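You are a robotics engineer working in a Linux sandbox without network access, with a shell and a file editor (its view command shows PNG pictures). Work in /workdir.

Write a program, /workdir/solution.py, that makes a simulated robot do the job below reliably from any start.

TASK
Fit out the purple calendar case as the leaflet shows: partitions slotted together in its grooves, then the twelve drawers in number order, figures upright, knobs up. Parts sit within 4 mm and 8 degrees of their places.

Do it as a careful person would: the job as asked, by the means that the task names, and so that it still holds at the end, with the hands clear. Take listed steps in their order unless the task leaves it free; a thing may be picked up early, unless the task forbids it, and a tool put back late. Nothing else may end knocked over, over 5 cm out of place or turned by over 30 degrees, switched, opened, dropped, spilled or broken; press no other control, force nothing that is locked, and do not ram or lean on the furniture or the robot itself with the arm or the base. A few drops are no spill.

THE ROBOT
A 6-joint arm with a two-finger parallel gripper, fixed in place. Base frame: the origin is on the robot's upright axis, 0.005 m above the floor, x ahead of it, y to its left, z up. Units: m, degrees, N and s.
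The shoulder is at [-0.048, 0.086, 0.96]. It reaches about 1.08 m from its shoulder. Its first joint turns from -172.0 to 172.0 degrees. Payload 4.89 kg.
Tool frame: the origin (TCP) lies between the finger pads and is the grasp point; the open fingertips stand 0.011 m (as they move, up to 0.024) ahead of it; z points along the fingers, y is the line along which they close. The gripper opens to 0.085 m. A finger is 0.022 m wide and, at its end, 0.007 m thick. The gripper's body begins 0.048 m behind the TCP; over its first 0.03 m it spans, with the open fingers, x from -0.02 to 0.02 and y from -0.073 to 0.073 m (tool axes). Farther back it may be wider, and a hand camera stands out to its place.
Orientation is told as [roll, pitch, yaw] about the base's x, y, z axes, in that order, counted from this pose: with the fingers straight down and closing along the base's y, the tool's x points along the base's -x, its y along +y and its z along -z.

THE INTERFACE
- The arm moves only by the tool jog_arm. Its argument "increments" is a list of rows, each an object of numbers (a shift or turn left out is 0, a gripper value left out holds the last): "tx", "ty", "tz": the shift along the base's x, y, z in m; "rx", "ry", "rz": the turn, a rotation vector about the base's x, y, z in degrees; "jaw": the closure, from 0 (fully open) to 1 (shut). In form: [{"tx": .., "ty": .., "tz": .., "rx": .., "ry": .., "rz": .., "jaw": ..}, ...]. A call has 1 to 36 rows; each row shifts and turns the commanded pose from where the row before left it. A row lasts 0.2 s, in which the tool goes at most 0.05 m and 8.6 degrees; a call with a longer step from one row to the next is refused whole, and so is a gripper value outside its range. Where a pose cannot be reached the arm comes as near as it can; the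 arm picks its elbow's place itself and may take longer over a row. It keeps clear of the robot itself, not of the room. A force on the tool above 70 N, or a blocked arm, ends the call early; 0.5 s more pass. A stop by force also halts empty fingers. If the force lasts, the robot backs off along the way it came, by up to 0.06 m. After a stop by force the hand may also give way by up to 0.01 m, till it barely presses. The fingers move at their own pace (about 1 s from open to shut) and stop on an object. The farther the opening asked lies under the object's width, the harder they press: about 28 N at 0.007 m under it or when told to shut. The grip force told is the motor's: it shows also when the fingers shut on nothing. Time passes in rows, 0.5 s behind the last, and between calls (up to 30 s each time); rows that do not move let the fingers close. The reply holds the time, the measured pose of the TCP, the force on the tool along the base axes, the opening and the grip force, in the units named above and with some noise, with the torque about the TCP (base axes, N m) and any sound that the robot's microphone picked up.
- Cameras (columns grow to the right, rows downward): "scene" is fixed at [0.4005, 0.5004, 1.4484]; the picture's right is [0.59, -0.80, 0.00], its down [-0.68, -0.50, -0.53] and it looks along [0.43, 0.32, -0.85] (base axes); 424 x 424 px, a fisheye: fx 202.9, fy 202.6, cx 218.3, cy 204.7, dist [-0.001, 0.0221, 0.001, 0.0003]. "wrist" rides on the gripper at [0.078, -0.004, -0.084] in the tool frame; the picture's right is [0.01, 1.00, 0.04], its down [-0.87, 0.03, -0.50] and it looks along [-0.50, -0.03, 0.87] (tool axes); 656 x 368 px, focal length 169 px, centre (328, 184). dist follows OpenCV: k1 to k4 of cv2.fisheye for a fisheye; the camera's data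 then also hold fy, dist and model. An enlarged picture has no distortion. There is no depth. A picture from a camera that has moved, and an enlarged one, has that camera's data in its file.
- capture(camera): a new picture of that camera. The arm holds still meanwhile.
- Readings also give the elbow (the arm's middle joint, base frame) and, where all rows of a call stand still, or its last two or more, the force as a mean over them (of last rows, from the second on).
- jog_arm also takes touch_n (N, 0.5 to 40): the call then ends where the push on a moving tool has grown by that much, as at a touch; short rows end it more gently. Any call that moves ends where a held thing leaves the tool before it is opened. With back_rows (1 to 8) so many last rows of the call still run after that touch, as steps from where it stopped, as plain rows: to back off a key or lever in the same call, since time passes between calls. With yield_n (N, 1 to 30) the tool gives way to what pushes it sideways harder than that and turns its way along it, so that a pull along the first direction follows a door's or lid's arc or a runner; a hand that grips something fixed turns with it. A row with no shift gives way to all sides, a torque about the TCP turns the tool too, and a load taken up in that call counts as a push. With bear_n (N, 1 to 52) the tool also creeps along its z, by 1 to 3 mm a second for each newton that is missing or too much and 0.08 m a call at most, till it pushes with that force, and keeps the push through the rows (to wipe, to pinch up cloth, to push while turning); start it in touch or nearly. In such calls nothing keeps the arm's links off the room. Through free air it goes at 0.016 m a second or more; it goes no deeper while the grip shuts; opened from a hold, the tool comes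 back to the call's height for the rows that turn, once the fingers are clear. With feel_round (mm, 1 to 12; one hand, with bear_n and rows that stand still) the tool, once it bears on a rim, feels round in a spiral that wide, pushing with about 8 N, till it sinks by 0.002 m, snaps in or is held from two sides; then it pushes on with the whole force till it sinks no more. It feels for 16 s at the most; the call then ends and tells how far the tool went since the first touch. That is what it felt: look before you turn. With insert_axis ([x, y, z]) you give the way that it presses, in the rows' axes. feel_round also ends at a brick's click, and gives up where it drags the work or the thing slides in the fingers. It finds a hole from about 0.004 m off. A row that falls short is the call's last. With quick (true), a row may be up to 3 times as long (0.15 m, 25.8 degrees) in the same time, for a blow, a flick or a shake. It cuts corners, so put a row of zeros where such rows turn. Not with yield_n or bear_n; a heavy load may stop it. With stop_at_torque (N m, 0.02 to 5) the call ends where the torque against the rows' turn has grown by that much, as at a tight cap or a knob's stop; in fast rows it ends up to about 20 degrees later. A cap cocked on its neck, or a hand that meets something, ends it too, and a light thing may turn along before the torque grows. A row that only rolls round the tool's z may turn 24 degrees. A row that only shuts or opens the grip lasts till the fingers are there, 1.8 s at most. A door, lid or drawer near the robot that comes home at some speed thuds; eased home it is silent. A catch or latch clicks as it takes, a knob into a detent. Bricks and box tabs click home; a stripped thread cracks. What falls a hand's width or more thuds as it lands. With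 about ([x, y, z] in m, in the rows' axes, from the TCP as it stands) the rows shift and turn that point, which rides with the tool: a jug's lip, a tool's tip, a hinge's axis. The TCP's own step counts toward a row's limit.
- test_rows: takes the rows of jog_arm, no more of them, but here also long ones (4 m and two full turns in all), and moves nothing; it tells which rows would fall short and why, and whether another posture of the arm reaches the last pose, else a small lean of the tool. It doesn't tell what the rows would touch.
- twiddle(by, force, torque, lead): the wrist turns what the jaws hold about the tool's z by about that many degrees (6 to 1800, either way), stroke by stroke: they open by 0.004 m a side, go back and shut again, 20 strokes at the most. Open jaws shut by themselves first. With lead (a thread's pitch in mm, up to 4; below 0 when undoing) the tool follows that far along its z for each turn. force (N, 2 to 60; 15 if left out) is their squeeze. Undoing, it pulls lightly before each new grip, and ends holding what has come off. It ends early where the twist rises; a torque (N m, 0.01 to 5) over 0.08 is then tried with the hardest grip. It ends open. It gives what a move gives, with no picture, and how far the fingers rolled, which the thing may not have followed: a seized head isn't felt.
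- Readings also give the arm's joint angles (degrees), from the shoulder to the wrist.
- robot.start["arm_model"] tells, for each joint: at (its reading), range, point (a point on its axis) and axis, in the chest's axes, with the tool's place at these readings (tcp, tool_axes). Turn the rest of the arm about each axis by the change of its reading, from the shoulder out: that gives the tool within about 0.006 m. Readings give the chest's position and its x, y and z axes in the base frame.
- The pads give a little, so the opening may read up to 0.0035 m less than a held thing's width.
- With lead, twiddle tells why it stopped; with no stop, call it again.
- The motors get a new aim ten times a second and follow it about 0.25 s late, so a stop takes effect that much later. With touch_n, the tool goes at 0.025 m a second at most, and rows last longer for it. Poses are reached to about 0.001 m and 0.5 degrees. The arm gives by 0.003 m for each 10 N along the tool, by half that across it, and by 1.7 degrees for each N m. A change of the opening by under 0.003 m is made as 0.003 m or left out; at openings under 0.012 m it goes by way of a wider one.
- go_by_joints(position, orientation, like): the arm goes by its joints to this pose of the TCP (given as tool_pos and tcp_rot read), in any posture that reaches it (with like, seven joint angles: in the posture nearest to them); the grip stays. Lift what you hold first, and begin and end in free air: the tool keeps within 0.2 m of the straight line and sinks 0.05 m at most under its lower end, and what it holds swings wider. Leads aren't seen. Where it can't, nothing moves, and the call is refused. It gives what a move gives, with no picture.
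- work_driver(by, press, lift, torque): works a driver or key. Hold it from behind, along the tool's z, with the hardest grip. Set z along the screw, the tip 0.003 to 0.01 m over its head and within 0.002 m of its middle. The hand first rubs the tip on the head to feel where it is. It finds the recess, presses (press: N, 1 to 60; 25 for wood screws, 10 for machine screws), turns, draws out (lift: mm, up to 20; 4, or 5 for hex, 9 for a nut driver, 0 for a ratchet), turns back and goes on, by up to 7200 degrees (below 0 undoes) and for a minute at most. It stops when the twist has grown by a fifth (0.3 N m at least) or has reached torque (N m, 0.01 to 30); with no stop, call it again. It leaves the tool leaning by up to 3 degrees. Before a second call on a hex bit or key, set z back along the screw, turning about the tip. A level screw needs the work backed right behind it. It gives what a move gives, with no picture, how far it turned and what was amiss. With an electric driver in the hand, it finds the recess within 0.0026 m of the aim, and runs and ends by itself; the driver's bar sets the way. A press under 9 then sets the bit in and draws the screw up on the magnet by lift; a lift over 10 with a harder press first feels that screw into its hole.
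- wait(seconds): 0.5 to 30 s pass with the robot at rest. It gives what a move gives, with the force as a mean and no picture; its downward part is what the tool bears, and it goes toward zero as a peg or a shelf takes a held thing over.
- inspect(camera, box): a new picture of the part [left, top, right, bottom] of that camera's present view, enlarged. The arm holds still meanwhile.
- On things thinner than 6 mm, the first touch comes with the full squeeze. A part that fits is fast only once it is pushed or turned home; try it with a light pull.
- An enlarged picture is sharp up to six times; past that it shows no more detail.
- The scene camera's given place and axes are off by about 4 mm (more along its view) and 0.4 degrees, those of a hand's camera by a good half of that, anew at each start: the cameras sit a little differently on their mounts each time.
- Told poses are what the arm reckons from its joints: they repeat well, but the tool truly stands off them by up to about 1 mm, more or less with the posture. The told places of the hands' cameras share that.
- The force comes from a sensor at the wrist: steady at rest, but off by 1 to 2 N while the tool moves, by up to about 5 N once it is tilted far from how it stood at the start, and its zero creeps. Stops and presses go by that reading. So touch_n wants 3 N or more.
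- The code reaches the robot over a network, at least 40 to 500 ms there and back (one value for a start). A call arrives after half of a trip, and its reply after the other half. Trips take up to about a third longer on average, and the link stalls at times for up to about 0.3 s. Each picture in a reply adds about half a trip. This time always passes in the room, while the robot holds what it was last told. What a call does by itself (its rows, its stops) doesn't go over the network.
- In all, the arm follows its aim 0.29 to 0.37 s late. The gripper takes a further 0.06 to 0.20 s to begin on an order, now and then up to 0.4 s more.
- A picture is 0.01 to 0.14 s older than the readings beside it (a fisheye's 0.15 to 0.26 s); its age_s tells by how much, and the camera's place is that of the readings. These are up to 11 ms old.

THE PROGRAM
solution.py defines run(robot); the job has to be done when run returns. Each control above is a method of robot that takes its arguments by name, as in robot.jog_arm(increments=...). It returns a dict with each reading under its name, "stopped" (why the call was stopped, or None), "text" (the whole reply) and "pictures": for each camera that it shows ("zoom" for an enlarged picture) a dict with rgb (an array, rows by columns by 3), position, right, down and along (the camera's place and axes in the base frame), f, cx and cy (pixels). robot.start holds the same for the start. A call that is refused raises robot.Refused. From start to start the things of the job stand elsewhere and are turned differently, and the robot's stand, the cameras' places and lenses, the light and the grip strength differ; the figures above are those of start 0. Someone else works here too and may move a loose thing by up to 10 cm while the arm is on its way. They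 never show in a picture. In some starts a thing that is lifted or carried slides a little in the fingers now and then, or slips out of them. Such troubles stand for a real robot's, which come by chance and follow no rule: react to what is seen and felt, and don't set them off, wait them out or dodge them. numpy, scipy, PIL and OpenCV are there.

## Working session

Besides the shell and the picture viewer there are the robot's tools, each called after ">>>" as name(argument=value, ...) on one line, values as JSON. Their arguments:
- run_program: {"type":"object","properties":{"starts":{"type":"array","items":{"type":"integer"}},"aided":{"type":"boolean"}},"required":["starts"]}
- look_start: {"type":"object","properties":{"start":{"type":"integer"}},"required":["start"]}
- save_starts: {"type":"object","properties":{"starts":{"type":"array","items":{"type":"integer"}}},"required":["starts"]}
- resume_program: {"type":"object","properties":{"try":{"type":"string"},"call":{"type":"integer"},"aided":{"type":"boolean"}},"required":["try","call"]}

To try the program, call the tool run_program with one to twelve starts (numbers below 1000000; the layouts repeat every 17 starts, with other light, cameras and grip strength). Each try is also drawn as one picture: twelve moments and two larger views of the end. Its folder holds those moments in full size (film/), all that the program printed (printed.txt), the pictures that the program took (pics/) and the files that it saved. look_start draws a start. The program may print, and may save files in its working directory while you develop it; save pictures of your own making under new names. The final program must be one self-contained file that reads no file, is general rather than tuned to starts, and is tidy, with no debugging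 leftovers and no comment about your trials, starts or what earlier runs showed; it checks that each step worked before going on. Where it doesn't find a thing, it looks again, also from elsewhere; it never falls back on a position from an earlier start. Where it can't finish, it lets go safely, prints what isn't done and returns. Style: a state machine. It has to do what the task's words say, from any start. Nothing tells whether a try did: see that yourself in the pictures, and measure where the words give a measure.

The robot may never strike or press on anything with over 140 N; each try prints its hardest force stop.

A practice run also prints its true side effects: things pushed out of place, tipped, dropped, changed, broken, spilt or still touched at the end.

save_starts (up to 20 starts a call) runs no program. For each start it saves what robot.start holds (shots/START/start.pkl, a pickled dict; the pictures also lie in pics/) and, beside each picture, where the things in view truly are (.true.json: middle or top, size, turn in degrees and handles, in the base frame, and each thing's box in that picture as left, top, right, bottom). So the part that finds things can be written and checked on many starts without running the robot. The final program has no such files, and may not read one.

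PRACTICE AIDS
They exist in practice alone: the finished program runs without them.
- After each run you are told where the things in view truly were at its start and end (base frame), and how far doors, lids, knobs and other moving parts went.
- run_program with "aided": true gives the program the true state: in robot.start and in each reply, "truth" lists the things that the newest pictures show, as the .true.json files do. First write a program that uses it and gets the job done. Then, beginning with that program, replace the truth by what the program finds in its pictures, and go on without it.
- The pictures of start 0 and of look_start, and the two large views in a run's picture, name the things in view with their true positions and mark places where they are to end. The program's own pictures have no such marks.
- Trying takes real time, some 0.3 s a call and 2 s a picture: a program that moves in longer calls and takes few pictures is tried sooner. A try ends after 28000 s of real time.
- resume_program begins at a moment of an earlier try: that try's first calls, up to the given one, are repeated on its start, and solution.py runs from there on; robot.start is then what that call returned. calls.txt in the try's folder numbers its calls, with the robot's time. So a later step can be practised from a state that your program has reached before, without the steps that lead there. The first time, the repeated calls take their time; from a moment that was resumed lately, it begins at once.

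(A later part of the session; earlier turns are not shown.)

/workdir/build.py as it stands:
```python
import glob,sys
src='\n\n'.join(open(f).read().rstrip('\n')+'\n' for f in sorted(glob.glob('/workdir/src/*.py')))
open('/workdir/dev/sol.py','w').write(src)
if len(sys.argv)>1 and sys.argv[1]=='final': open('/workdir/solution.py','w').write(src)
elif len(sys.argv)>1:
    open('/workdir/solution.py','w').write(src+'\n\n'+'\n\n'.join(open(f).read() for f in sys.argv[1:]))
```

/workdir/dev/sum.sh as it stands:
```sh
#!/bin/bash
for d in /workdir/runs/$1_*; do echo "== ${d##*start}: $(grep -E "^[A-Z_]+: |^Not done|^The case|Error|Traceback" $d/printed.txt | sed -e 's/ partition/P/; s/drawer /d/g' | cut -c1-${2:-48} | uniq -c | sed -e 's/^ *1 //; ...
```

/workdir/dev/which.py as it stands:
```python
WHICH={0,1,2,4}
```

```bash
cd /workdir && cat src/70_table* src/55_lost*
```

```text
# ---------------------------------------------------------------- what stands on the table

# How a part is taken, where it is to go, how awkward that is, and where the case stood when this was planned.
Plan = namedtuple("Plan", "grip target cost case")


def awkwardness(tools):
    """A cost for each of a stack of tool poses, for being turned and tilted."""
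    axes = tools[..., :3, :3] @ DOWN
    twist = np.arctan2(axes[..., 1, 0] - axes[..., 0, 1], axes[..., 0, 0] + axes[..., 1, 1])
    tilt = np.degrees(np.arccos(axes[..., 2, 2].clip(-1, 1)))
    return np.where(tilt < 62, twist ** 2 + (tilt / 8) ** 2, np.inf)


class Table:
    """The case, the stand and the parts as last seen, and the room that they leave the hand."""

    def __init__(self, arm, case, unit):
        self.arm, self.case, self.unit = arm, case, unit
        self.z = case[2, 3] - CASE_HEIGHT * unit
        self.box = box_corners(np.r_[-CASE_HALF, -CASE_HEIGHT], np.r_[CASE_HALF, 0]) * unit
        sides = [(self.box[self.box @ out > 0], out) for out in np.vstack([np.eye(3)[:2], -np.eye(3)[:2]])]
        self.walls = [np.vstack([side, side - out * (CASE_WALL + CASE_LINER) * unit]) for side, out in sides]
        self.partitions = ([Partition(LONG, offset, unit) for offset in slots_of(SHORT)]
                           + [Partition(SHORT, offset, unit) for offset in slots_of(LONG)])
        self.drawers = [Drawer(number, unit) for number in range(1, 13)]
        self.parts = self.partitions + self.drawers
        self.stand = []         # its base and rails, as boxes
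        self.misses = []        # tool poses at which a grip has failed

    @property
    def rim(self):
        return apply(self.case, self.box[1::2])

    @property
    def known_ground(self):
        """Points of the table where things of the job have stood; the room between them is free."""
        return np.vstack([self.rim] + [point for part in self.parts for point in (part.home, part.near)
                                       if point is not None])

    def overhead(self, held):
        """A height that is clear of all but the part that is held."""
        tops = [apply(pose, box)[:, 2].max() for pose, box in self.solids([held])]
        return max(self.case[2, 3] + KNOB_HEIGHT * self.unit, *tops) + 0.012

    def in_free_room(self, point, margin):
        return depth_among(point, np.vstack([self.known_ground, self.arm.pivot])) > -margin

    def over_case(self, point):
        return (np.abs(apply(inverse(self.case), point)[:2]) < CASE_HALF * self.unit + 0.004).all()

    def seats(self, part):
        return [self.case @ seat for seat in part.seats]

    def height_in_seat(self, part):
        """How far a part stands out of its seat; None if it isn't in there."""
        for seat in self.seats(part):
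            offset = apply(inverse(seat), part.pose[:3, 3])
            if np.abs(offset[:2]).max() < 0.003 and offset[2] < 0.6 * part.size[2] and angle(part.pose, seat) < 6:
                return offset[2]
        return None

    def in_stand(self):
        return [part for part in self.partitions if not part.done and part.pose is not None and is_upright(part.pose)
                and abs(part.pose[2, 3] - self.z - (DEPTH + STAND_BASE) * self.unit) < STAND_BASE * self.unit / 2
                and not self.over_case(part.near)]

    def solids(self, leaving_out):
        """Everything but these parts, as boxes: (pose, corners)."""
        boxes = [(self.case, wall) for wall in self.walls] + self.stand
        return boxes + [(self.seats(part)[0] if part.done else part.pose, box) for part in self.parts
                        if part.pose is not None and part not in leaving_out for box in part.boxes]

    def clearance(self, points, leaving_out):
        points = points[points[:, 2] < self.case[2, 3] + 0.03]
        return min(box_distance(points, pose, box) for pose, box in self.solids(leaving_out))

    def touching(self, points, part, within=0.002):
        """Which of the points lie in or on anything but this part."""
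        return np.any([beyond_box(points, pose, box).max(1) < within for pose, box in self.solids([part])], axis=0)

    # ------------------------------------------------------------ taking in what is seen

    def upright_drawers(self, view, in_case=False):
        """The drawers that stand on the table, or those in the case, as (number, fit)."""
        top = self.case[2, 3] if in_case else self.z + DEPTH * self.unit
        found = sight_drawers(view, view.middle(top), 0.3, self.unit)
        return [(number, fit) for number, fit in found.items() if self.over_case(fit.pose[:3, 3]) == in_case]

    def note_drawers(self, sightings):
        """Takes in the best sighting of each drawer and each place."""
        seen = []
        for number, fit in sorted(sightings, key=lambda entry: -entry[1].quality):
            drawer = self.drawers[number - 1]
            there = [other for other in self.drawers if other.pose is not None and distance(fit.pose, other.pose) < 0.03]
            if not any(other.done or other in seen for other in (drawer, *there)):
                for other in there:
                    other.pose = None
                drawer.put(fit.pose)
                seen.append(drawer)

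    def loose_partitions(self, views, centre, radius):
        found = sight_partitions(views, np.r_[centre[:2], self.z], radius, self.unit)
        return [(fit.pose, length) for fit, length in found if not self.over_case(fit.pose[:3, 3])]

    def note_partitions(self, views, centre):
        """Takes in the standing partitions, the farthest from the robot first. Returns their poses."""
        found = self.loose_partitions(views, centre, 0.25)
        for kind in (LONG, SHORT):
            parts = [part for part in self.partitions if part.length == kind and not part.done]
            poses = [pose for pose, length in found if length == kind][:len(parts)]
            for part in parts:
                part.pose = None
            for part, pose in zip(parts, sorted(poses, key=lambda T: -np.hypot(*T[:2, 3]))):
                part.put(pose)
        poses = [part.pose for part in self.partitions if part.pose is not None and not part.done]
        if len(poses) == len(self.partitions):
            middle = min(poses, key=lambda T: sum(distance(T, other) for other in poses))
            self.stand = [(at_height(middle, self.z), box_corners(*box) * self.unit) for box in STAND]
        return poses

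    def note_part(self, part, views, centre):
        """Takes in the part if the views show it, in whatever pose, apart from all that is known."""
        radius = 0.2
        if isinstance(part, Drawer):
            self.note_drawers([sighting for view, in_case in product(views[:3:2], (False, True))
                               for sighting in self.upright_drawers(view, in_case)])
        if part.pose is not None:
            centre, radius = part.near, 0.05
        lines = lines_in_room(views, part.size[0])
        lines = lines[(lines[..., 2].min(1) > self.z - 0.003) & (lines[..., 2].max(1) < self.z + 0.14)
                      & (np.linalg.norm(lines.mean(1) - centre, axis=1) < radius)]
        for pose, box in self.solids([part]):
            lines = lines[beyond_box(lines, pose, box).max((1, 2)) > 0.003]
        core = part.centre + (part.skin - part.centre) * (0.5, 0.5, 0.3)
        fits = [part.recognise(views, guess) for guess in sight_boxes(views, lines, part.size)
                if self.touching(apply(guess, core), part).mean() < 0.25]
        fit = max(fits, key=lambda entry: entry.quality, default=Fit(None, 0.0))
        if fit.quality > 0.62:
            part.put(fit.pose)

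    # ------------------------------------------------------------ planning

    def has_missed(self, tool):
        return any(distance(tool, miss) < 0.004 and angle(tool, miss) < 12 for miss in self.misses)

    def admits(self, tools, gap, moving):
        """Whether the hand can come along its fingers to the first of these poses, go through them, and leave."""
        poses = [*tools, backed_off(tools[0], 0.012), backed_off(tools[0])]
        if self.has_missed(tools[0]) or not self.arm.reaches(*poses, raised(tools[-1], 0.08), raised(poses[-1], 0.045)):
            return False
        wrist = self.arm.posture(tools[0]).wrist
        if wrist[0, 2] < self.z + 0.14 and not (wrist[0, 2] > self.z + 0.1 and self.in_free_room(wrist[0], 0.02) and all(
                box_distance(wrist, pose, box) > 0.08 for pose, box in self.solids(moving))):
            return False
        if not self.in_free_room(apply(tools[0], -0.2 * UP), 0.04):
            return False
        hands = (apply(tool, hand_points(gap)) for tool in poses)
        return all(hand[:, 2].min() > self.z - 0.0005 and self.clearance(hand, moving) > 0.0005 for hand in hands)

    def plan(self, part, pose, targets, grips, moving=(), suits=lambda target: True):
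        """The handiest way to bring a part from this pose to one of the targets by one of the grips, or None."""
        if not targets or not grips:
            return None
        tools, places, moving = np.array([grip.tool for grip in grips]), np.array(targets), [part, *moving]
        ways = [way_of(grip, pose) for grip in grips]
        costs = (np.array([grip.cost for grip in grips]) + awkwardness(np.array([way[0] for way in ways])))[:, None]
        costs = costs + awkwardness(places @ tools[:, None])
        lengths = np.linalg.norm(places[:, :3, 3] - pose[:3, 3], axis=1)
        can_take = cache(lambda i: self.admits(ways[i], grips[i].gap, moving))
        can_stay = cache(lambda k: suits(targets[k]))
        order = np.argsort(costs + 40 * lengths, axis=None)[:np.isfinite(costs).sum()]
        for i, k in zip(*np.unravel_index(order, costs.shape)):
            if can_take(i) and self.admits([targets[k] @ tools[i]], grips[i].gap, moving) and can_stay(k):
                return Plan(grips[i], targets[k], costs[i, k], self.case)
        return None

    def plan_seating(self, part, pose, moving=()):
        if lean(pose) > part.greatest_lean:
            return None
        return self.plan(part, pose, self.seats(part), [grip for grip in part.grips if grip.firm], moving)

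    def is_handy(self, part, pose, limit, moving=()):
        plan = self.plan_seating(part, pose, moving)
        return plan is not None and plan.cost < limit

    def plan_rest(self, part, pose, grips):
        """To a rest where it is upright, or else to a new one from which it can be brought to such a rest."""
        points = np.vstack([part.skin, part.corners])
        upright, lying = ([T for T in rests if self.clearance(apply(T, points), [part]) > part.elbow_room]
                          for rests in part.rests(self))
        lying = [T for T in lying if all(distance(T, used) > 0.015 or T[:3, 2] @ used[:3, 2] < 0.9 for used in part.lain)]
        plan = self.plan(part, pose, upright, grips)
        for onward in [grip for grip in part.grips if grip.cost < RISKY], part.grips:
            plan = plan or self.plan(part, pose, lying, grips, suits=lambda rest: all(
                self.plan(part, rest @ frame(error * UP), upright, onward) for error in (-0.002, 0.002)))
        return plan

    def plan_push(self, part):
        """To push a board that slopes off what it leans on, by its upper edge."""
        slope = part.pose[:3, 2] * np.sign(part.pose[2, 2])
        downhill, upper_edge = -unit_vector(slope * (1, 1, 0)), part.near + slope * part.size[2] / 2
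        if isinstance(part, Drawer) or slope[2] < 0.2:
            return None
        grips = [Grip(inverse(part.pose) @ tips_at(upper_edge + x * part.pose[:3, 0] - 0.016 * downhill - 0.008 * UP,
                                                   hand_axes(heading(part.pose) + yaw, (0, tilt))), 0.0, 0.0, 300 * abs(x))
                 for x, yaw, tilt in product(either_way(0.02, 0.02), range(0, 360, 90), (0, -20, 20))]
        return self.plan(part, part.pose, [frame(0.045 * downhill) @ part.pose], grips)

    def plan_drag(self, part):
        """To slide a part into the open under the shut fingertips, away from where grips have failed."""
        skin = apply(part.pose, part.skin)
        middle = skin[np.abs(part.skin[:, 0]) < 0.025]

        def merit(shift):
            blocked = np.mean([self.touching(skin + share * shift, part, -0.001) for share in np.linspace(0.1, 1, 10)])
            away = min([0.15] + [np.linalg.norm(part.near + shift - miss[:3, 3]) for miss in self.misses])
            return (min(self.clearance(middle + shift, [part]), 0.05) - 2 * blocked + away
                    + 0.3 * shift @ self.arm.inward(part.near) + self.in_free_room(part.near + shift, 0.02))

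        rising = part.normals @ part.pose[2, :3]
        top = skin[rising == rising.max()].mean(0) + 0.004 * UP
        grips = [Grip(inverse(part.pose) @ tips_at(top, hand_axes(yaw, (0, tilt))), 0.0, 0.0, 0.0, feel=0.01)
                 for yaw, tilt in product(range(0, 360, 20), (0, -15, -30, -45))]
        shifts = sorted((0.04 * turn("z", yaw)[0] for yaw in range(0, 360, 15)), key=merit, reverse=True)
        plans = (self.plan(part, part.pose, [frame(shift) @ part.pose], grips) for shift in shifts)
        return next(filter(None, plans), None)

    def plan_draw(self, part):
        """A partition by which to draw the stand along, and the motion, that bring this part within reach."""
        parts = self.in_stand()
        handle = min(parts, key=lambda other: np.linalg.norm(other.near - self.arm.pivot))
        toward = handle.pose[:3, 1] * np.sign(handle.pose[:3, 1] @ self.arm.inward(handle.near))
        moves = sorted(product(np.arange(0, 0.11, 0.015), either_way(18, 6)), key=lambda m: 400 * m[0] + abs(m[1]))
        for shift, yaw in moves:
            motion = frame(turn("z", yaw / 2) @ toward * shift) @ turned_about(handle.near, turn("z", yaw))
            swept = np.vstack([apply(motion @ other.pose, other.outline[:, :3] * (1, 12, 1)) for other in parts])
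            if (self.clearance(swept[swept[:, 2] > self.z + 0.03], parts) > 0.003
                    and self.is_handy(part, motion @ part.pose, 0.6 * AWKWARD, parts)):
                return handle, motion
        return part, None
# ---------------------------------------------------------------- finding a part in any pose

def straight_edges(view, least):
    """The picture's straight edges of at least this angle, as the rays to their two ends."""
    found = [np.zeros((0, 4))]
    for channel in np.moveaxis(np.log(view.image + 25) - np.log(25), 2, 0):
        lines = cv2.createLineSegmentDetector(quant=0.7).detect(np.uint8(channel * 105))[0]
        found += [] if lines is None else [lines[:, 0]]
    ends = np.vstack(found).reshape(-1, 2, 2)
    rays = view.rays(ends[view.shows(ends).any(1)])
    return rays[np.linalg.norm(rays[:, 0] - rays[:, 1], axis=1) > least]


def lines_in_room(views, longest):
    """Edges of one picture that meet edges of another, as their two ends in the room."""
    found, edges = [], [(view.pose[:3, 3], straight_edges(view, longest * 0.9 + 0.02)) for view in views]
    for (here, rays), (there, others) in permutations(edges, 2):
        own, planes = (unit_vector(np.cross(pair[:, 0], pair[:, 1])) for pair in (rays, others))
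        i, j = np.nonzero(np.abs(own @ planes.T) < 0.97)
        ranges = (planes[j] @ (there - here))[:, None] / (np.einsum("nek,nk->ne", rays[i], planes[j]) + 1e-12)
        ends = here + rays[i] * ranges[..., None]
        sides = others[j] - unit_vector(ends.mean(1) - there)[:, None]
        found.append(ends[(sides.prod(1).sum(1) < 0) & (np.linalg.norm(np.ptp(ends, axis=1), axis=1) < 1.1 * longest)])
    return np.vstack(found)


def frames_along(lines):
    frames = np.tile(np.eye(4), (len(lines), 1, 1))
    along = unit_vector(lines[:, 1] - lines[:, 0])
    across = unit_vector(np.cross(UP, along))
    frames[:, :3] = np.stack([along, across, np.cross(along, across), lines.mean(1)], -1)
    return frames


def sight_boxes(views, lines, size):
    """Poses of a box of this size that have an edge along one of the lines and lie well on the pictures."""
    frames, kept, half = frames_along(lines), [], size / 2
    line = edge(half * (-0.6, 0, 0), half * (0.6, 0, 0), 12, (UP, -UP))
    for i in np.argsort(-contrast(views, line, frames)):
        if len(kept) < 50 and all((np.abs(apply(T, lines[i])) > (size[0], 0.002, 0.002)).any() for T in kept):
            kept.append(inverse(frames[i]))
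    found, hinge, outline = [], frame(half * (0, 1, 0)), box_outline(half, np.int32(size / 0.018 + 1))
    hinged = np.hstack([apply(hinge, outline[:, :3]), outline[:, 3:]])
    for T, side in product(kept, (0, 180)):
        pose = best_pose(views, hinged, inverse(T) @ flat(0, 0, 0, side), 2.0, rx=np.arange(0, 360, 5),
                         x=either_way(0.3 * size[0] - 0.005, size[0] / 14)) @ hinge
        found.append(best_pose(views, outline, pose, 2.0, x=either_way(0.2 * size[0], 0.0015)))
    return found
```

```bash
cd /workdir && python3 build.py dev/spy.py dev/trace.py dev/which.py dev/drop.py && python3 -c "import ast;ast.parse(open('solution.py').read())"
```

```text
(no output)
```

>>> run_program(starts=[210,213,225,229,241,244], aided=true)

```text
start 210: the program ran to its end; ended at 1235 s after 558 calls; force stops 0; side effects: none; picture: runs/020_start210/film.png
truly, at the start (base frame, m): purple calendar case middle [0.604, 0.265, 0.77], turned -69.0 degrees; long partition middle [0.447, 0.551, 0.774], turned -104.0 degrees; long partition middle [0.495, 0.539, 0.774], turned -104.0 degrees; short partition middle [0.542, 0.528, 0.774], turned 76.0 degrees; short partition middle [0.589, 0.517, 0.774], turned 76.0 degrees; short partition middle [0.636, 0.505, 0.774], turned 76.0 degrees; day one drawer middle [0.501, -0.041, 0.775], turned -170.0 degrees; day two drawer middle [0.869, -0.013, 0.775], turned -35.0 degrees; day three drawer middle [0.524, -0.153, 0.775], turned 170.0 degrees; day four drawer middle [0.644, -0.038, 0.775], turned 9.0 degrees; day five drawer middle [0.779, 0.372, 0.775], turned 177.0 degrees; day six drawer middle [0.774, -0.103, 0.775], turned 31.0 degrees; day seven drawer middle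 [0.489, 0.1, 0.775], turned 108.0 degrees; day eight drawer middle [0.663, -0.2, 0.775], turned -131.0 degrees; day nine drawer middle [0.789, 0.08, 0.775], turned 75.0 degrees; day ten drawer middle [0.473, 0.225, 0.775], turned 27.0 degrees
truly, at the end (base frame, m): purple calendar case middle [0.611, 0.262, 0.77], turned -69.0 degrees; long partition middle [0.636, 0.272, 0.772], turned -69.0 degrees; long partition middle [0.585, 0.253, 0.772], turned 111.0 degrees; short partition middle [0.63, 0.211, 0.772], turned -159.0 degrees; short partition middle [0.611, 0.262, 0.772], turned 21.0 degrees; short partition middle [0.591, 0.314, 0.772], turned 21.0 degrees; day one drawer middle [0.501, -0.041, 0.775], turned -170.0 degrees; day two drawer middle [0.869, -0.013, 0.775], turned -35.0 degrees; day three drawer middle [0.524, -0.153, 0.775], turned 170.0 degrees; day four drawer middle [0.644, -0.038, 0.775], turned 9.0 degrees; day five drawer middle [0.779, 0.372, 0.775], turned 177.0 degrees; day six drawer middle [0.774, -0.103, 0.775], turned 31.0 degrees; day seven drawer middle [0.489, 0.1, 0.775], turned 108.0 degrees; day eight drawer middle [0.663, -0.2, 0.775], turned -131.0 degrees; day nine drawer middle [0.789, 0.08, 0.775], turned 75.0 degrees; day ten drawer middle [0.473, 0.225, 0.775], turned 27.0 degrees

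start 213: the program ran to its end; ended at 1171 s after 502 calls; force stops 0; side effects: none; picture: runs/020_start213/film.png
truly, at the start (base frame, m): purple calendar case middle [0.697, 0.069, 0.753], turned -112.0 degrees; long partition middle [0.696, 0.409, 0.757], turned -123.0 degrees; long partition middle [0.732, 0.387, 0.757], turned -123.0 degrees; short partition middle [0.771, 0.37, 0.757], turned 57.0 degrees; short partition middle [0.807, 0.347, 0.757], turned 57.0 degrees; short partition middle [0.842, 0.324, 0.757], turned 57.0 degrees; day one drawer middle [0.819, 0.028, 0.758], turned 21.0 degrees; day two drawer middle [0.535, -0.341, 0.758], turned -13.0 degrees; day three drawer middle [0.499, -0.172, 0.758], turned -50.0 degrees; day four drawer middle [0.53, -0.037, 0.758], turned -161.0 degrees; day five drawer middle [0.738, -0.142, 0.758], turned -151.0 degrees; day six drawer middle [0.705, -0.208, 0.758], turned 135.0 degrees; day seven drawer middle [0.59, -0.218, 0.758], turned -141.0 degrees; day eight drawer middle [0.657, -0.384, 0.758], turned 137.0 degrees; day nine drawer middle [0.563, 0.068, 0.758], turned 71.0 degrees; day ten drawer middle [0.756, -0.386, 0.758], turned 176.0 degrees
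truly, at the end (base frame, m): purple calendar case middle [0.697, 0.069, 0.753], turned -112.0 degrees; long partition middle [0.675, 0.078, 0.755], turned 68.0 degrees; long partition middle [0.719, 0.06, 0.755], turned -112.0 degrees; short partition middle [0.715, 0.113, 0.755], turned -22.0 degrees; short partition middle [0.697, 0.069, 0.755], turned -22.0 degrees; short partition middle [0.679, 0.025, 0.755], turned 158.0 degrees; day one drawer middle [0.819, 0.028, 0.758], turned 21.0 degrees; day two drawer middle [0.535, -0.341, 0.758], turned -13.0 degrees; day three drawer middle [0.499, -0.172, 0.758], turned -50.0 degrees; day four drawer middle [0.53, -0.037, 0.758], turned -161.0 degrees; day five drawer middle [0.738, -0.142, 0.758], turned -151.0 degrees; day six drawer middle [0.705, -0.208, 0.758], turned 135.0 degrees; day seven drawer middle [0.59, -0.218, 0.758], turned -141.0 degrees; day eight drawer middle [0.657, -0.384, 0.758], turned 137.0 degrees; day nine drawer middle [0.563, 0.068, 0.758], turned 71.0 degrees; day ten drawer middle [0.756, -0.386, 0.758], turned 176.0 degrees

start 225: the program ran to its end; ended at 744 s after 328 calls; force stops 0; side effects: none; picture: runs/020_start225/film.png
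truly, at the start (base frame, m): purple calendar case middle [0.749, 0.146, 0.769], turned -174.0 degrees; long partition middle [0.54, 0.367, 0.773], turned -93.0 degrees; long partition middle [0.583, 0.365, 0.773], turned -93.0 degrees; short partition middle [0.626, 0.364, 0.773], turned 87.0 degrees; short partition middle [0.669, 0.362, 0.773], turned 87.0 degrees; short partition middle [0.712, 0.36, 0.773], turned 87.0 degrees; day one drawer middle [0.818, -0.164, 0.774], turned -2.0 degrees; day two drawer middle [0.587, 0.034, 0.774], turned 160.0 degrees; day three drawer middle [0.577, -0.185, 0.774], turned 112.0 degrees; day four drawer middle [0.495, -0.366, 0.774], turned 62.0 degrees; day five drawer middle [0.648, -0.19, 0.774], turned -101.0 degrees; day six drawer middle [0.783, 0.0, 0.774], turned -107.0 degrees; day seven drawer middle [0.485, -0.228, 0.774], turned -153.0 degrees; day eight drawer middle [0.496, 0.072, 0.774], turned 171.0 degrees; day nine drawer middle [0.658, 0.002, 0.774], turned 113.0 degrees; day ten drawer middle [0.652, -0.083, 0.774], turned 155.0 degrees
truly, at the end (base frame, m): purple calendar case middle [0.75, 0.145, 0.769], turned -175.0 degrees; long partition middle [0.752, 0.121, 0.771], turned -175.0 degrees; long partition middle [0.747, 0.17, 0.771], turned -175.0 degrees; short partition middle [0.701, 0.141, 0.771], turned 95.0 degrees; short partition middle [0.75, 0.145, 0.771], turned -85.0 degrees; short partition middle [0.798, 0.15, 0.771], turned -84.0 degrees; day one drawer middle [0.818, -0.164, 0.774], turned -2.0 degrees; day two drawer middle [0.587, 0.034, 0.774], turned 160.0 degrees; day three drawer middle [0.577, -0.185, 0.774], turned 112.0 degrees; day four drawer middle [0.495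, -0.366, 0.774], turned 62.0 degrees; day five drawer middle [0.648, -0.19, 0.774], turned -101.0 degrees; day six drawer middle [0.783, 0.0, 0.774], turned -107.0 degrees; day seven drawer middle [0.485, -0.228, 0.774], turned -153.0 degrees; day eight drawer middle [0.496, 0.072, 0.774], turned 171.0 degrees; day nine drawer middle [0.658, 0.002, 0.774], turned 113.0 degrees; day ten drawer middle [0.652, -0.083, 0.774], turned 155.0 degrees

start 229: the program ran to its end; ended at 1314 s after 573 calls; force stops 0; side effects: none; picture: runs/020_start229/film.png
truly, at the start (base frame, m): purple calendar case middle [0.753, 0.232, 0.756], turned -171.0 degrees; long partition middle [0.624, 0.469, 0.76], turned -113.0 degrees; long partition middle [0.655, 0.432, 0.76], turned -113.0 degrees; short partition middle [0.704, 0.436, 0.76], turned 67.0 degrees; short partition middle [0.744, 0.419, 0.76], turned 67.0 degrees; short partition middle [0.784, 0.403, 0.76], turned 67.0 degrees; day one drawer middle [0.812, 0.058, 0.761], turned 52.0 degrees; day two drawer middle [0.534, -0.1, 0.761], turned 173.0 degrees; day three drawer middle [0.785, -0.138, 0.761], turned 53.0 degrees; day four drawer middle [0.833, -0.009, 0.761], turned 102.0 degrees; day five drawer middle [0.731, 0.029, 0.761], turned -93.0 degrees; day six drawer middle [0.734, -0.081, 0.761], turned -140.0 degrees; day seven drawer middle [0.62, -0.085, 0.761], turned 113.0 degrees; day eight drawer middle [0.606, 0.013, 0.761], turned -90.0 degrees; day nine drawer middle [0.521, 0.121, 0.761], turned 93.0 degrees; day ten drawer middle [0.659, -0.179, 0.761], turned 36.0 degrees
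truly, at the end (base frame, m): purple calendar case middle [0.754, 0.232, 0.756], turned -171.0 degrees; long partition middle [0.758, 0.208, 0.758], turned 9.0 degrees; long partition middle [0.75, 0.256, 0.758], turned 9.0 degrees; short partition middle [0.705, 0.224, 0.758], turned 99.0 degrees; short partition middle [0.754, 0.232, 0.758], turned -81.0 degrees; short partition middle [0.802, 0.24, 0.758], turned -81.0 degrees; day one drawer middle [0.812, 0.058, 0.761], turned 52.0 degrees; day two drawer middle [0.534, -0.1, 0.761], turned 173.0 degrees; day three drawer middle [0.785, -0.138, 0.761], turned 53.0 degrees; day four drawer middle [0.833, -0.009, 0.761], turned 102.0 degrees; day five drawer middle [0.731, 0.029, 0.761], turned -93.0 degrees; day six drawer middle [0.734, -0.081, 0.761], turned -140.0 degrees; day seven drawer middle [0.62, -0.085, 0.761], turned 113.0 degrees; day eight drawer middle [0.606, 0.013, 0.761], turned -90.0 degrees; day nine drawer middle [0.521, 0.121, 0.761], turned 93.0 degrees; day ten drawer middle [0.659, -0.179, 0.761], turned 36.0 degrees

start 241: the program ran to its end; ended at 1426 s after 638 calls; force stops 0; side effects: none; picture: runs/020_start241/film.png
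truly, at the start (base frame, m): purple calendar case middle [0.689, 0.121, 0.754], turned -99.0 degrees; long partition middle [0.58, 0.491, 0.758], turned -121.0 degrees; long partition middle [0.617, 0.468, 0.758], turned -121.0 degrees; short partition middle [0.655, 0.445, 0.758], turned 59.0 degrees; short partition middle [0.693, 0.422, 0.758], turned 59.0 degrees; short partition middle [0.745, 0.377, 0.752], turned 60.0 degrees; day one drawer middle [0.502, -0.196, 0.759], turned -137.0 degrees; day two drawer middle [0.698, -0.04, 0.759], turned -53.0 degrees; day three drawer middle [0.738, -0.119, 0.759], turned -74.0 degrees; day four drawer middle [0.688, -0.325, 0.759], turned -134.0 degrees; day five drawer middle [0.835, -0.262, 0.759], turned 75.0 degrees; day six drawer middle [0.752, -0.262, 0.759], turned -3.0 degrees; day seven drawer middle [0.831, 0.203, 0.759], turned 112.0 degrees; day eight drawer middle [0.984, -0.126, 0.759], turned -177.0 degrees; day nine drawer middle [0.529, 0.209, 0.759], turned -72.0 degrees; day ten drawer middle [0.553, -0.027, 0.759], turned 145.0 degrees
truly, at the end (base frame, m): purple calendar case middle [0.69, 0.12, 0.754], turned -99.0 degrees; long partition middle [0.714, 0.116, 0.756], turned 81.0 degrees; long partition middle [0.665, 0.124, 0.756], turned -99.0 degrees; short partition middle [0.681, 0.07, 0.756], turned -10.0 degrees; short partition middle [0.69, 0.12, 0.756], turned -9.0 degrees; short partition middle [0.698, 0.169, 0.756], turned -9.0 degrees; day one drawer middle [0.502, -0.196, 0.759], turned -137.0 degrees; day two drawer middle [0.698, -0.04, 0.759], turned -53.0 degrees; day three drawer middle [0.738, -0.119, 0.759], turned -74.0 degrees; day four drawer middle [0.688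, -0.325, 0.759], turned -134.0 degrees; day five drawer middle [0.835, -0.262, 0.759], turned 75.0 degrees; day six drawer middle [0.752, -0.262, 0.759], turned -3.0 degrees; day seven drawer middle [0.831, 0.203, 0.759], turned 112.0 degrees; day eight drawer middle [0.984, -0.126, 0.759], turned -177.0 degrees; day nine drawer middle [0.528, 0.208, 0.759], turned -72.0 degrees; day ten drawer middle [0.553, -0.027, 0.759], turned 145.0 degrees

start 244: the program ran to its end; ended at 894 s after 401 calls; force stops 0; side effects: none; picture: runs/020_start244/film.png
truly, at the start (base frame, m): purple calendar case middle [0.604, 0.265, 0.77], turned -69.0 degrees; long partition middle [0.447, 0.551, 0.774], turned -104.0 degrees; long partition middle [0.495, 0.539, 0.774], turned -104.0 degrees; short partition middle [0.542, 0.528, 0.774], turned 76.0 degrees; short partition middle [0.589, 0.517, 0.774], turned 76.0 degrees; short partition middle [0.636, 0.505, 0.774], turned 76.0 degrees; day one drawer middle [0.501, -0.041, 0.775], turned -170.0 degrees; day two drawer middle [0.869, -0.013, 0.775], turned -35.0 degrees; day three drawer middle [0.524, -0.153, 0.775], turned 170.0 degrees; day four drawer middle [0.644, -0.038, 0.775], turned 9.0 degrees; day five drawer middle [0.779, 0.372, 0.775], turned 177.0 degrees; day six drawer middle [0.774, -0.103, 0.775], turned 31.0 degrees; day seven drawer middle [0.489, 0.1, 0.775], turned 108.0 degrees; day eight drawer middle [0.663, -0.2, 0.775], turned -131.0 degrees; day nine drawer middle [0.789, 0.08, 0.775], turned 75.0 degrees; day ten drawer middle [0.473, 0.225, 0.775], turned 27.0 degrees
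truly, at the end (base frame, m): purple calendar case middle [0.61, 0.263, 0.77], turned -69.0 degrees; long partition middle [0.636, 0.272, 0.772], turned 111.0 degrees; long partition middle [0.584, 0.253, 0.772], turned 111.0 degrees; short partition middle [0.63, 0.211, 0.772], turned 20.0 degrees; short partition middle [0.609, 0.263, 0.772], turned 21.0 degrees; short partition middle [0.59, 0.314, 0.772], turned 20.0 degrees; day one drawer middle [0.501, -0.041, 0.775], turned -170.0 degrees; day two drawer middle [0.869, -0.013, 0.775], turned -35.0 degrees; day three drawer middle [0.524, -0.153, 0.775], turned 170.0 degrees; day four drawer middle [0.644, -0.038, 0.775], turned 9.0 degrees; day five drawer middle [0.779, 0.372, 0.775], turned 177.0 degrees; day six drawer middle [0.774, -0.103, 0.775], turned 31.0 degrees; day seven drawer middle [0.489, 0.1, 0.775], turned 108.0 degrees; day eight drawer middle [0.663, -0.2, 0.775], turned -131.0 degrees; day nine drawer middle [0.789, 0.08, 0.775], turned 75.0 degrees; day ten drawer middle [0.473, 0.225, 0.775], turned 27.0 degrees
```

```bash
cd /workdir && dev/sum.sh 020; python3 dev/story.py 020_ | cut -c1-260 | head -90
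```

```text
== 210: 2 CARRY: dropped|TAKE: a longP isn't between the fingers|2 CARRY: dropped|Not done: d1, d2, d3, d4, d5, d6, d7, d8, d9, d1|
== 213: 4 CARRY: dropped|Not done: d1, d2, d3, d4, d5, d6, d7, d8, d9, d1|
== 225: 4 CARRY: dropped|Not done: d1, d2, d3, d4, d5, d6, d7, d8, d9, d1|
== 229: 3 CARRY: dropped|APPROACH: a shortP isn't where it was|CARRY: dropped|Not done: d1, d2, d3, d4, d5, d6, d7, d8, d9, d1|
== 241: 4 CARRY: dropped|Not done: d1, d2, d3, d4, d5, d6, d7, d8, d9, d1|
== 244: 4 CARRY: dropped|Not done: d1, d2, d3, d4, d5, d6, d7, d8, d9, d1|
== 210 DROP S67(.82>22) firm/13/0 sl0.6 ck105
 DROP S131(.84>69) scoop/27/0 !TAKE139 S154(.83>90) body/0/90 S181(.84>90) scoop/57/0 set6 sl0.1 ck217
 DROP S243(.93>90) body/0/90 S274(.86>118) body/32/90 S302(.98>91) body/3/90 S333(.99>91) body/3/90 set2 S364(1.0>90) scoop/45/0 set11 sl-2.1 ck404
 ck430
 DROP S455(1.02>98) body/13/90 S486(.96>113) body/27/90 set3 S517(.95>90) scoop/57/0 set7 sl0.5 ck557

== 213 DROP S65(.91>57) scoop/38/0 sl0.7 ck104
 DROP S133(.99>88) body/9/90 S164(.82>90) body/0/90 S191(.86>90) scoop/57/0 set8 sl-1.9 ck228
 DROP S257(.95>90) tip/0/90 S278(1.02>90) body/0/90 S305(.99>90) scoop/59/0 set9 sl3.8 ck347
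 ck376
 DROP S401(1.1>91) body/8/90 set5 S432(.92>90) body/0/90 S461(.97>90) scoop/57/0 set5 sl-1.1 ck501

== 225 DROP S64(.82>0) ck91
 DROP S116(.96>59) scoop/40/0 set9 sl-2.0 ck150
 DROP S178(.91>0) ck206
 ins4 ck235
 DROP S261(1.04>90) body/0/90 S288(.98>90) scoop/57/0 set8 sl-0.7 ck327

== 229 DROP S63(.97>90) body/0/90 S94(.93>91) scoop/60/0 set5 sl-1.3 ck133
 DROP S159(1.02>90) body/0/90 set6 S190(.91>90) scoop/57/0 set8 sl0.4 ck228
 DROP S253(.99>89) body/10/90 set-4 S284(1.01>90) tip/0/90 !APPR287 S300(1.04>90) tip/0/90 S321(1.01>90) body/20/90 S352(1.0>115) body/31/90 S382(1.02>90) body/0/90 S413(1.04>90) scoop/57/0 set7 sl-2.3 ck451
 ck477
 DROP S506(1.03>90) body/0/90 set-3 S533(.97>90) scoop/59/0 set9 sl1.3 ck572

== 241 DROP S73(.45 .75>21) face/21/0 set2 sl-0.4 ck114
 DROP S143(1.05>90) body/0/90 S173(.94>90) body/0/90 S221(.26 .38 .94>90) scoop/59/0 set3 sl2.7 ck256
 DROP S281(1.0>90) body/0/90 S309(.87>90) tip/0/90 S330(1.06>90) body/0/90 set-8 S361(1.0>90) scoop/57/0 set8 sl-0.5 ck404
 ck434
 DROP S463(.98>90) body/0/90 S494(1.02>94) body/5/90 S525(.88>90) tip/0/90 S546(1.06>90) body/0/90 S576(.8>78) tip/0/78 S597(1.01>90) scoop/57/0 set8 sl-0.2 ck637

== 244 DROP S65(1.05>72) scoop/36/0 set4 sl3.8 ck104
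 DROP S133(.78>0) ck158
 DROP S184(1.04>90) body/0/90 S215(.98>119) body/32/90 S243(1.05>92) body/3/90 S276(1.02>90) scoop/57/0 set6 sl3.0 ck313
 ck342
 DROP S370(.97>0) ck400
```

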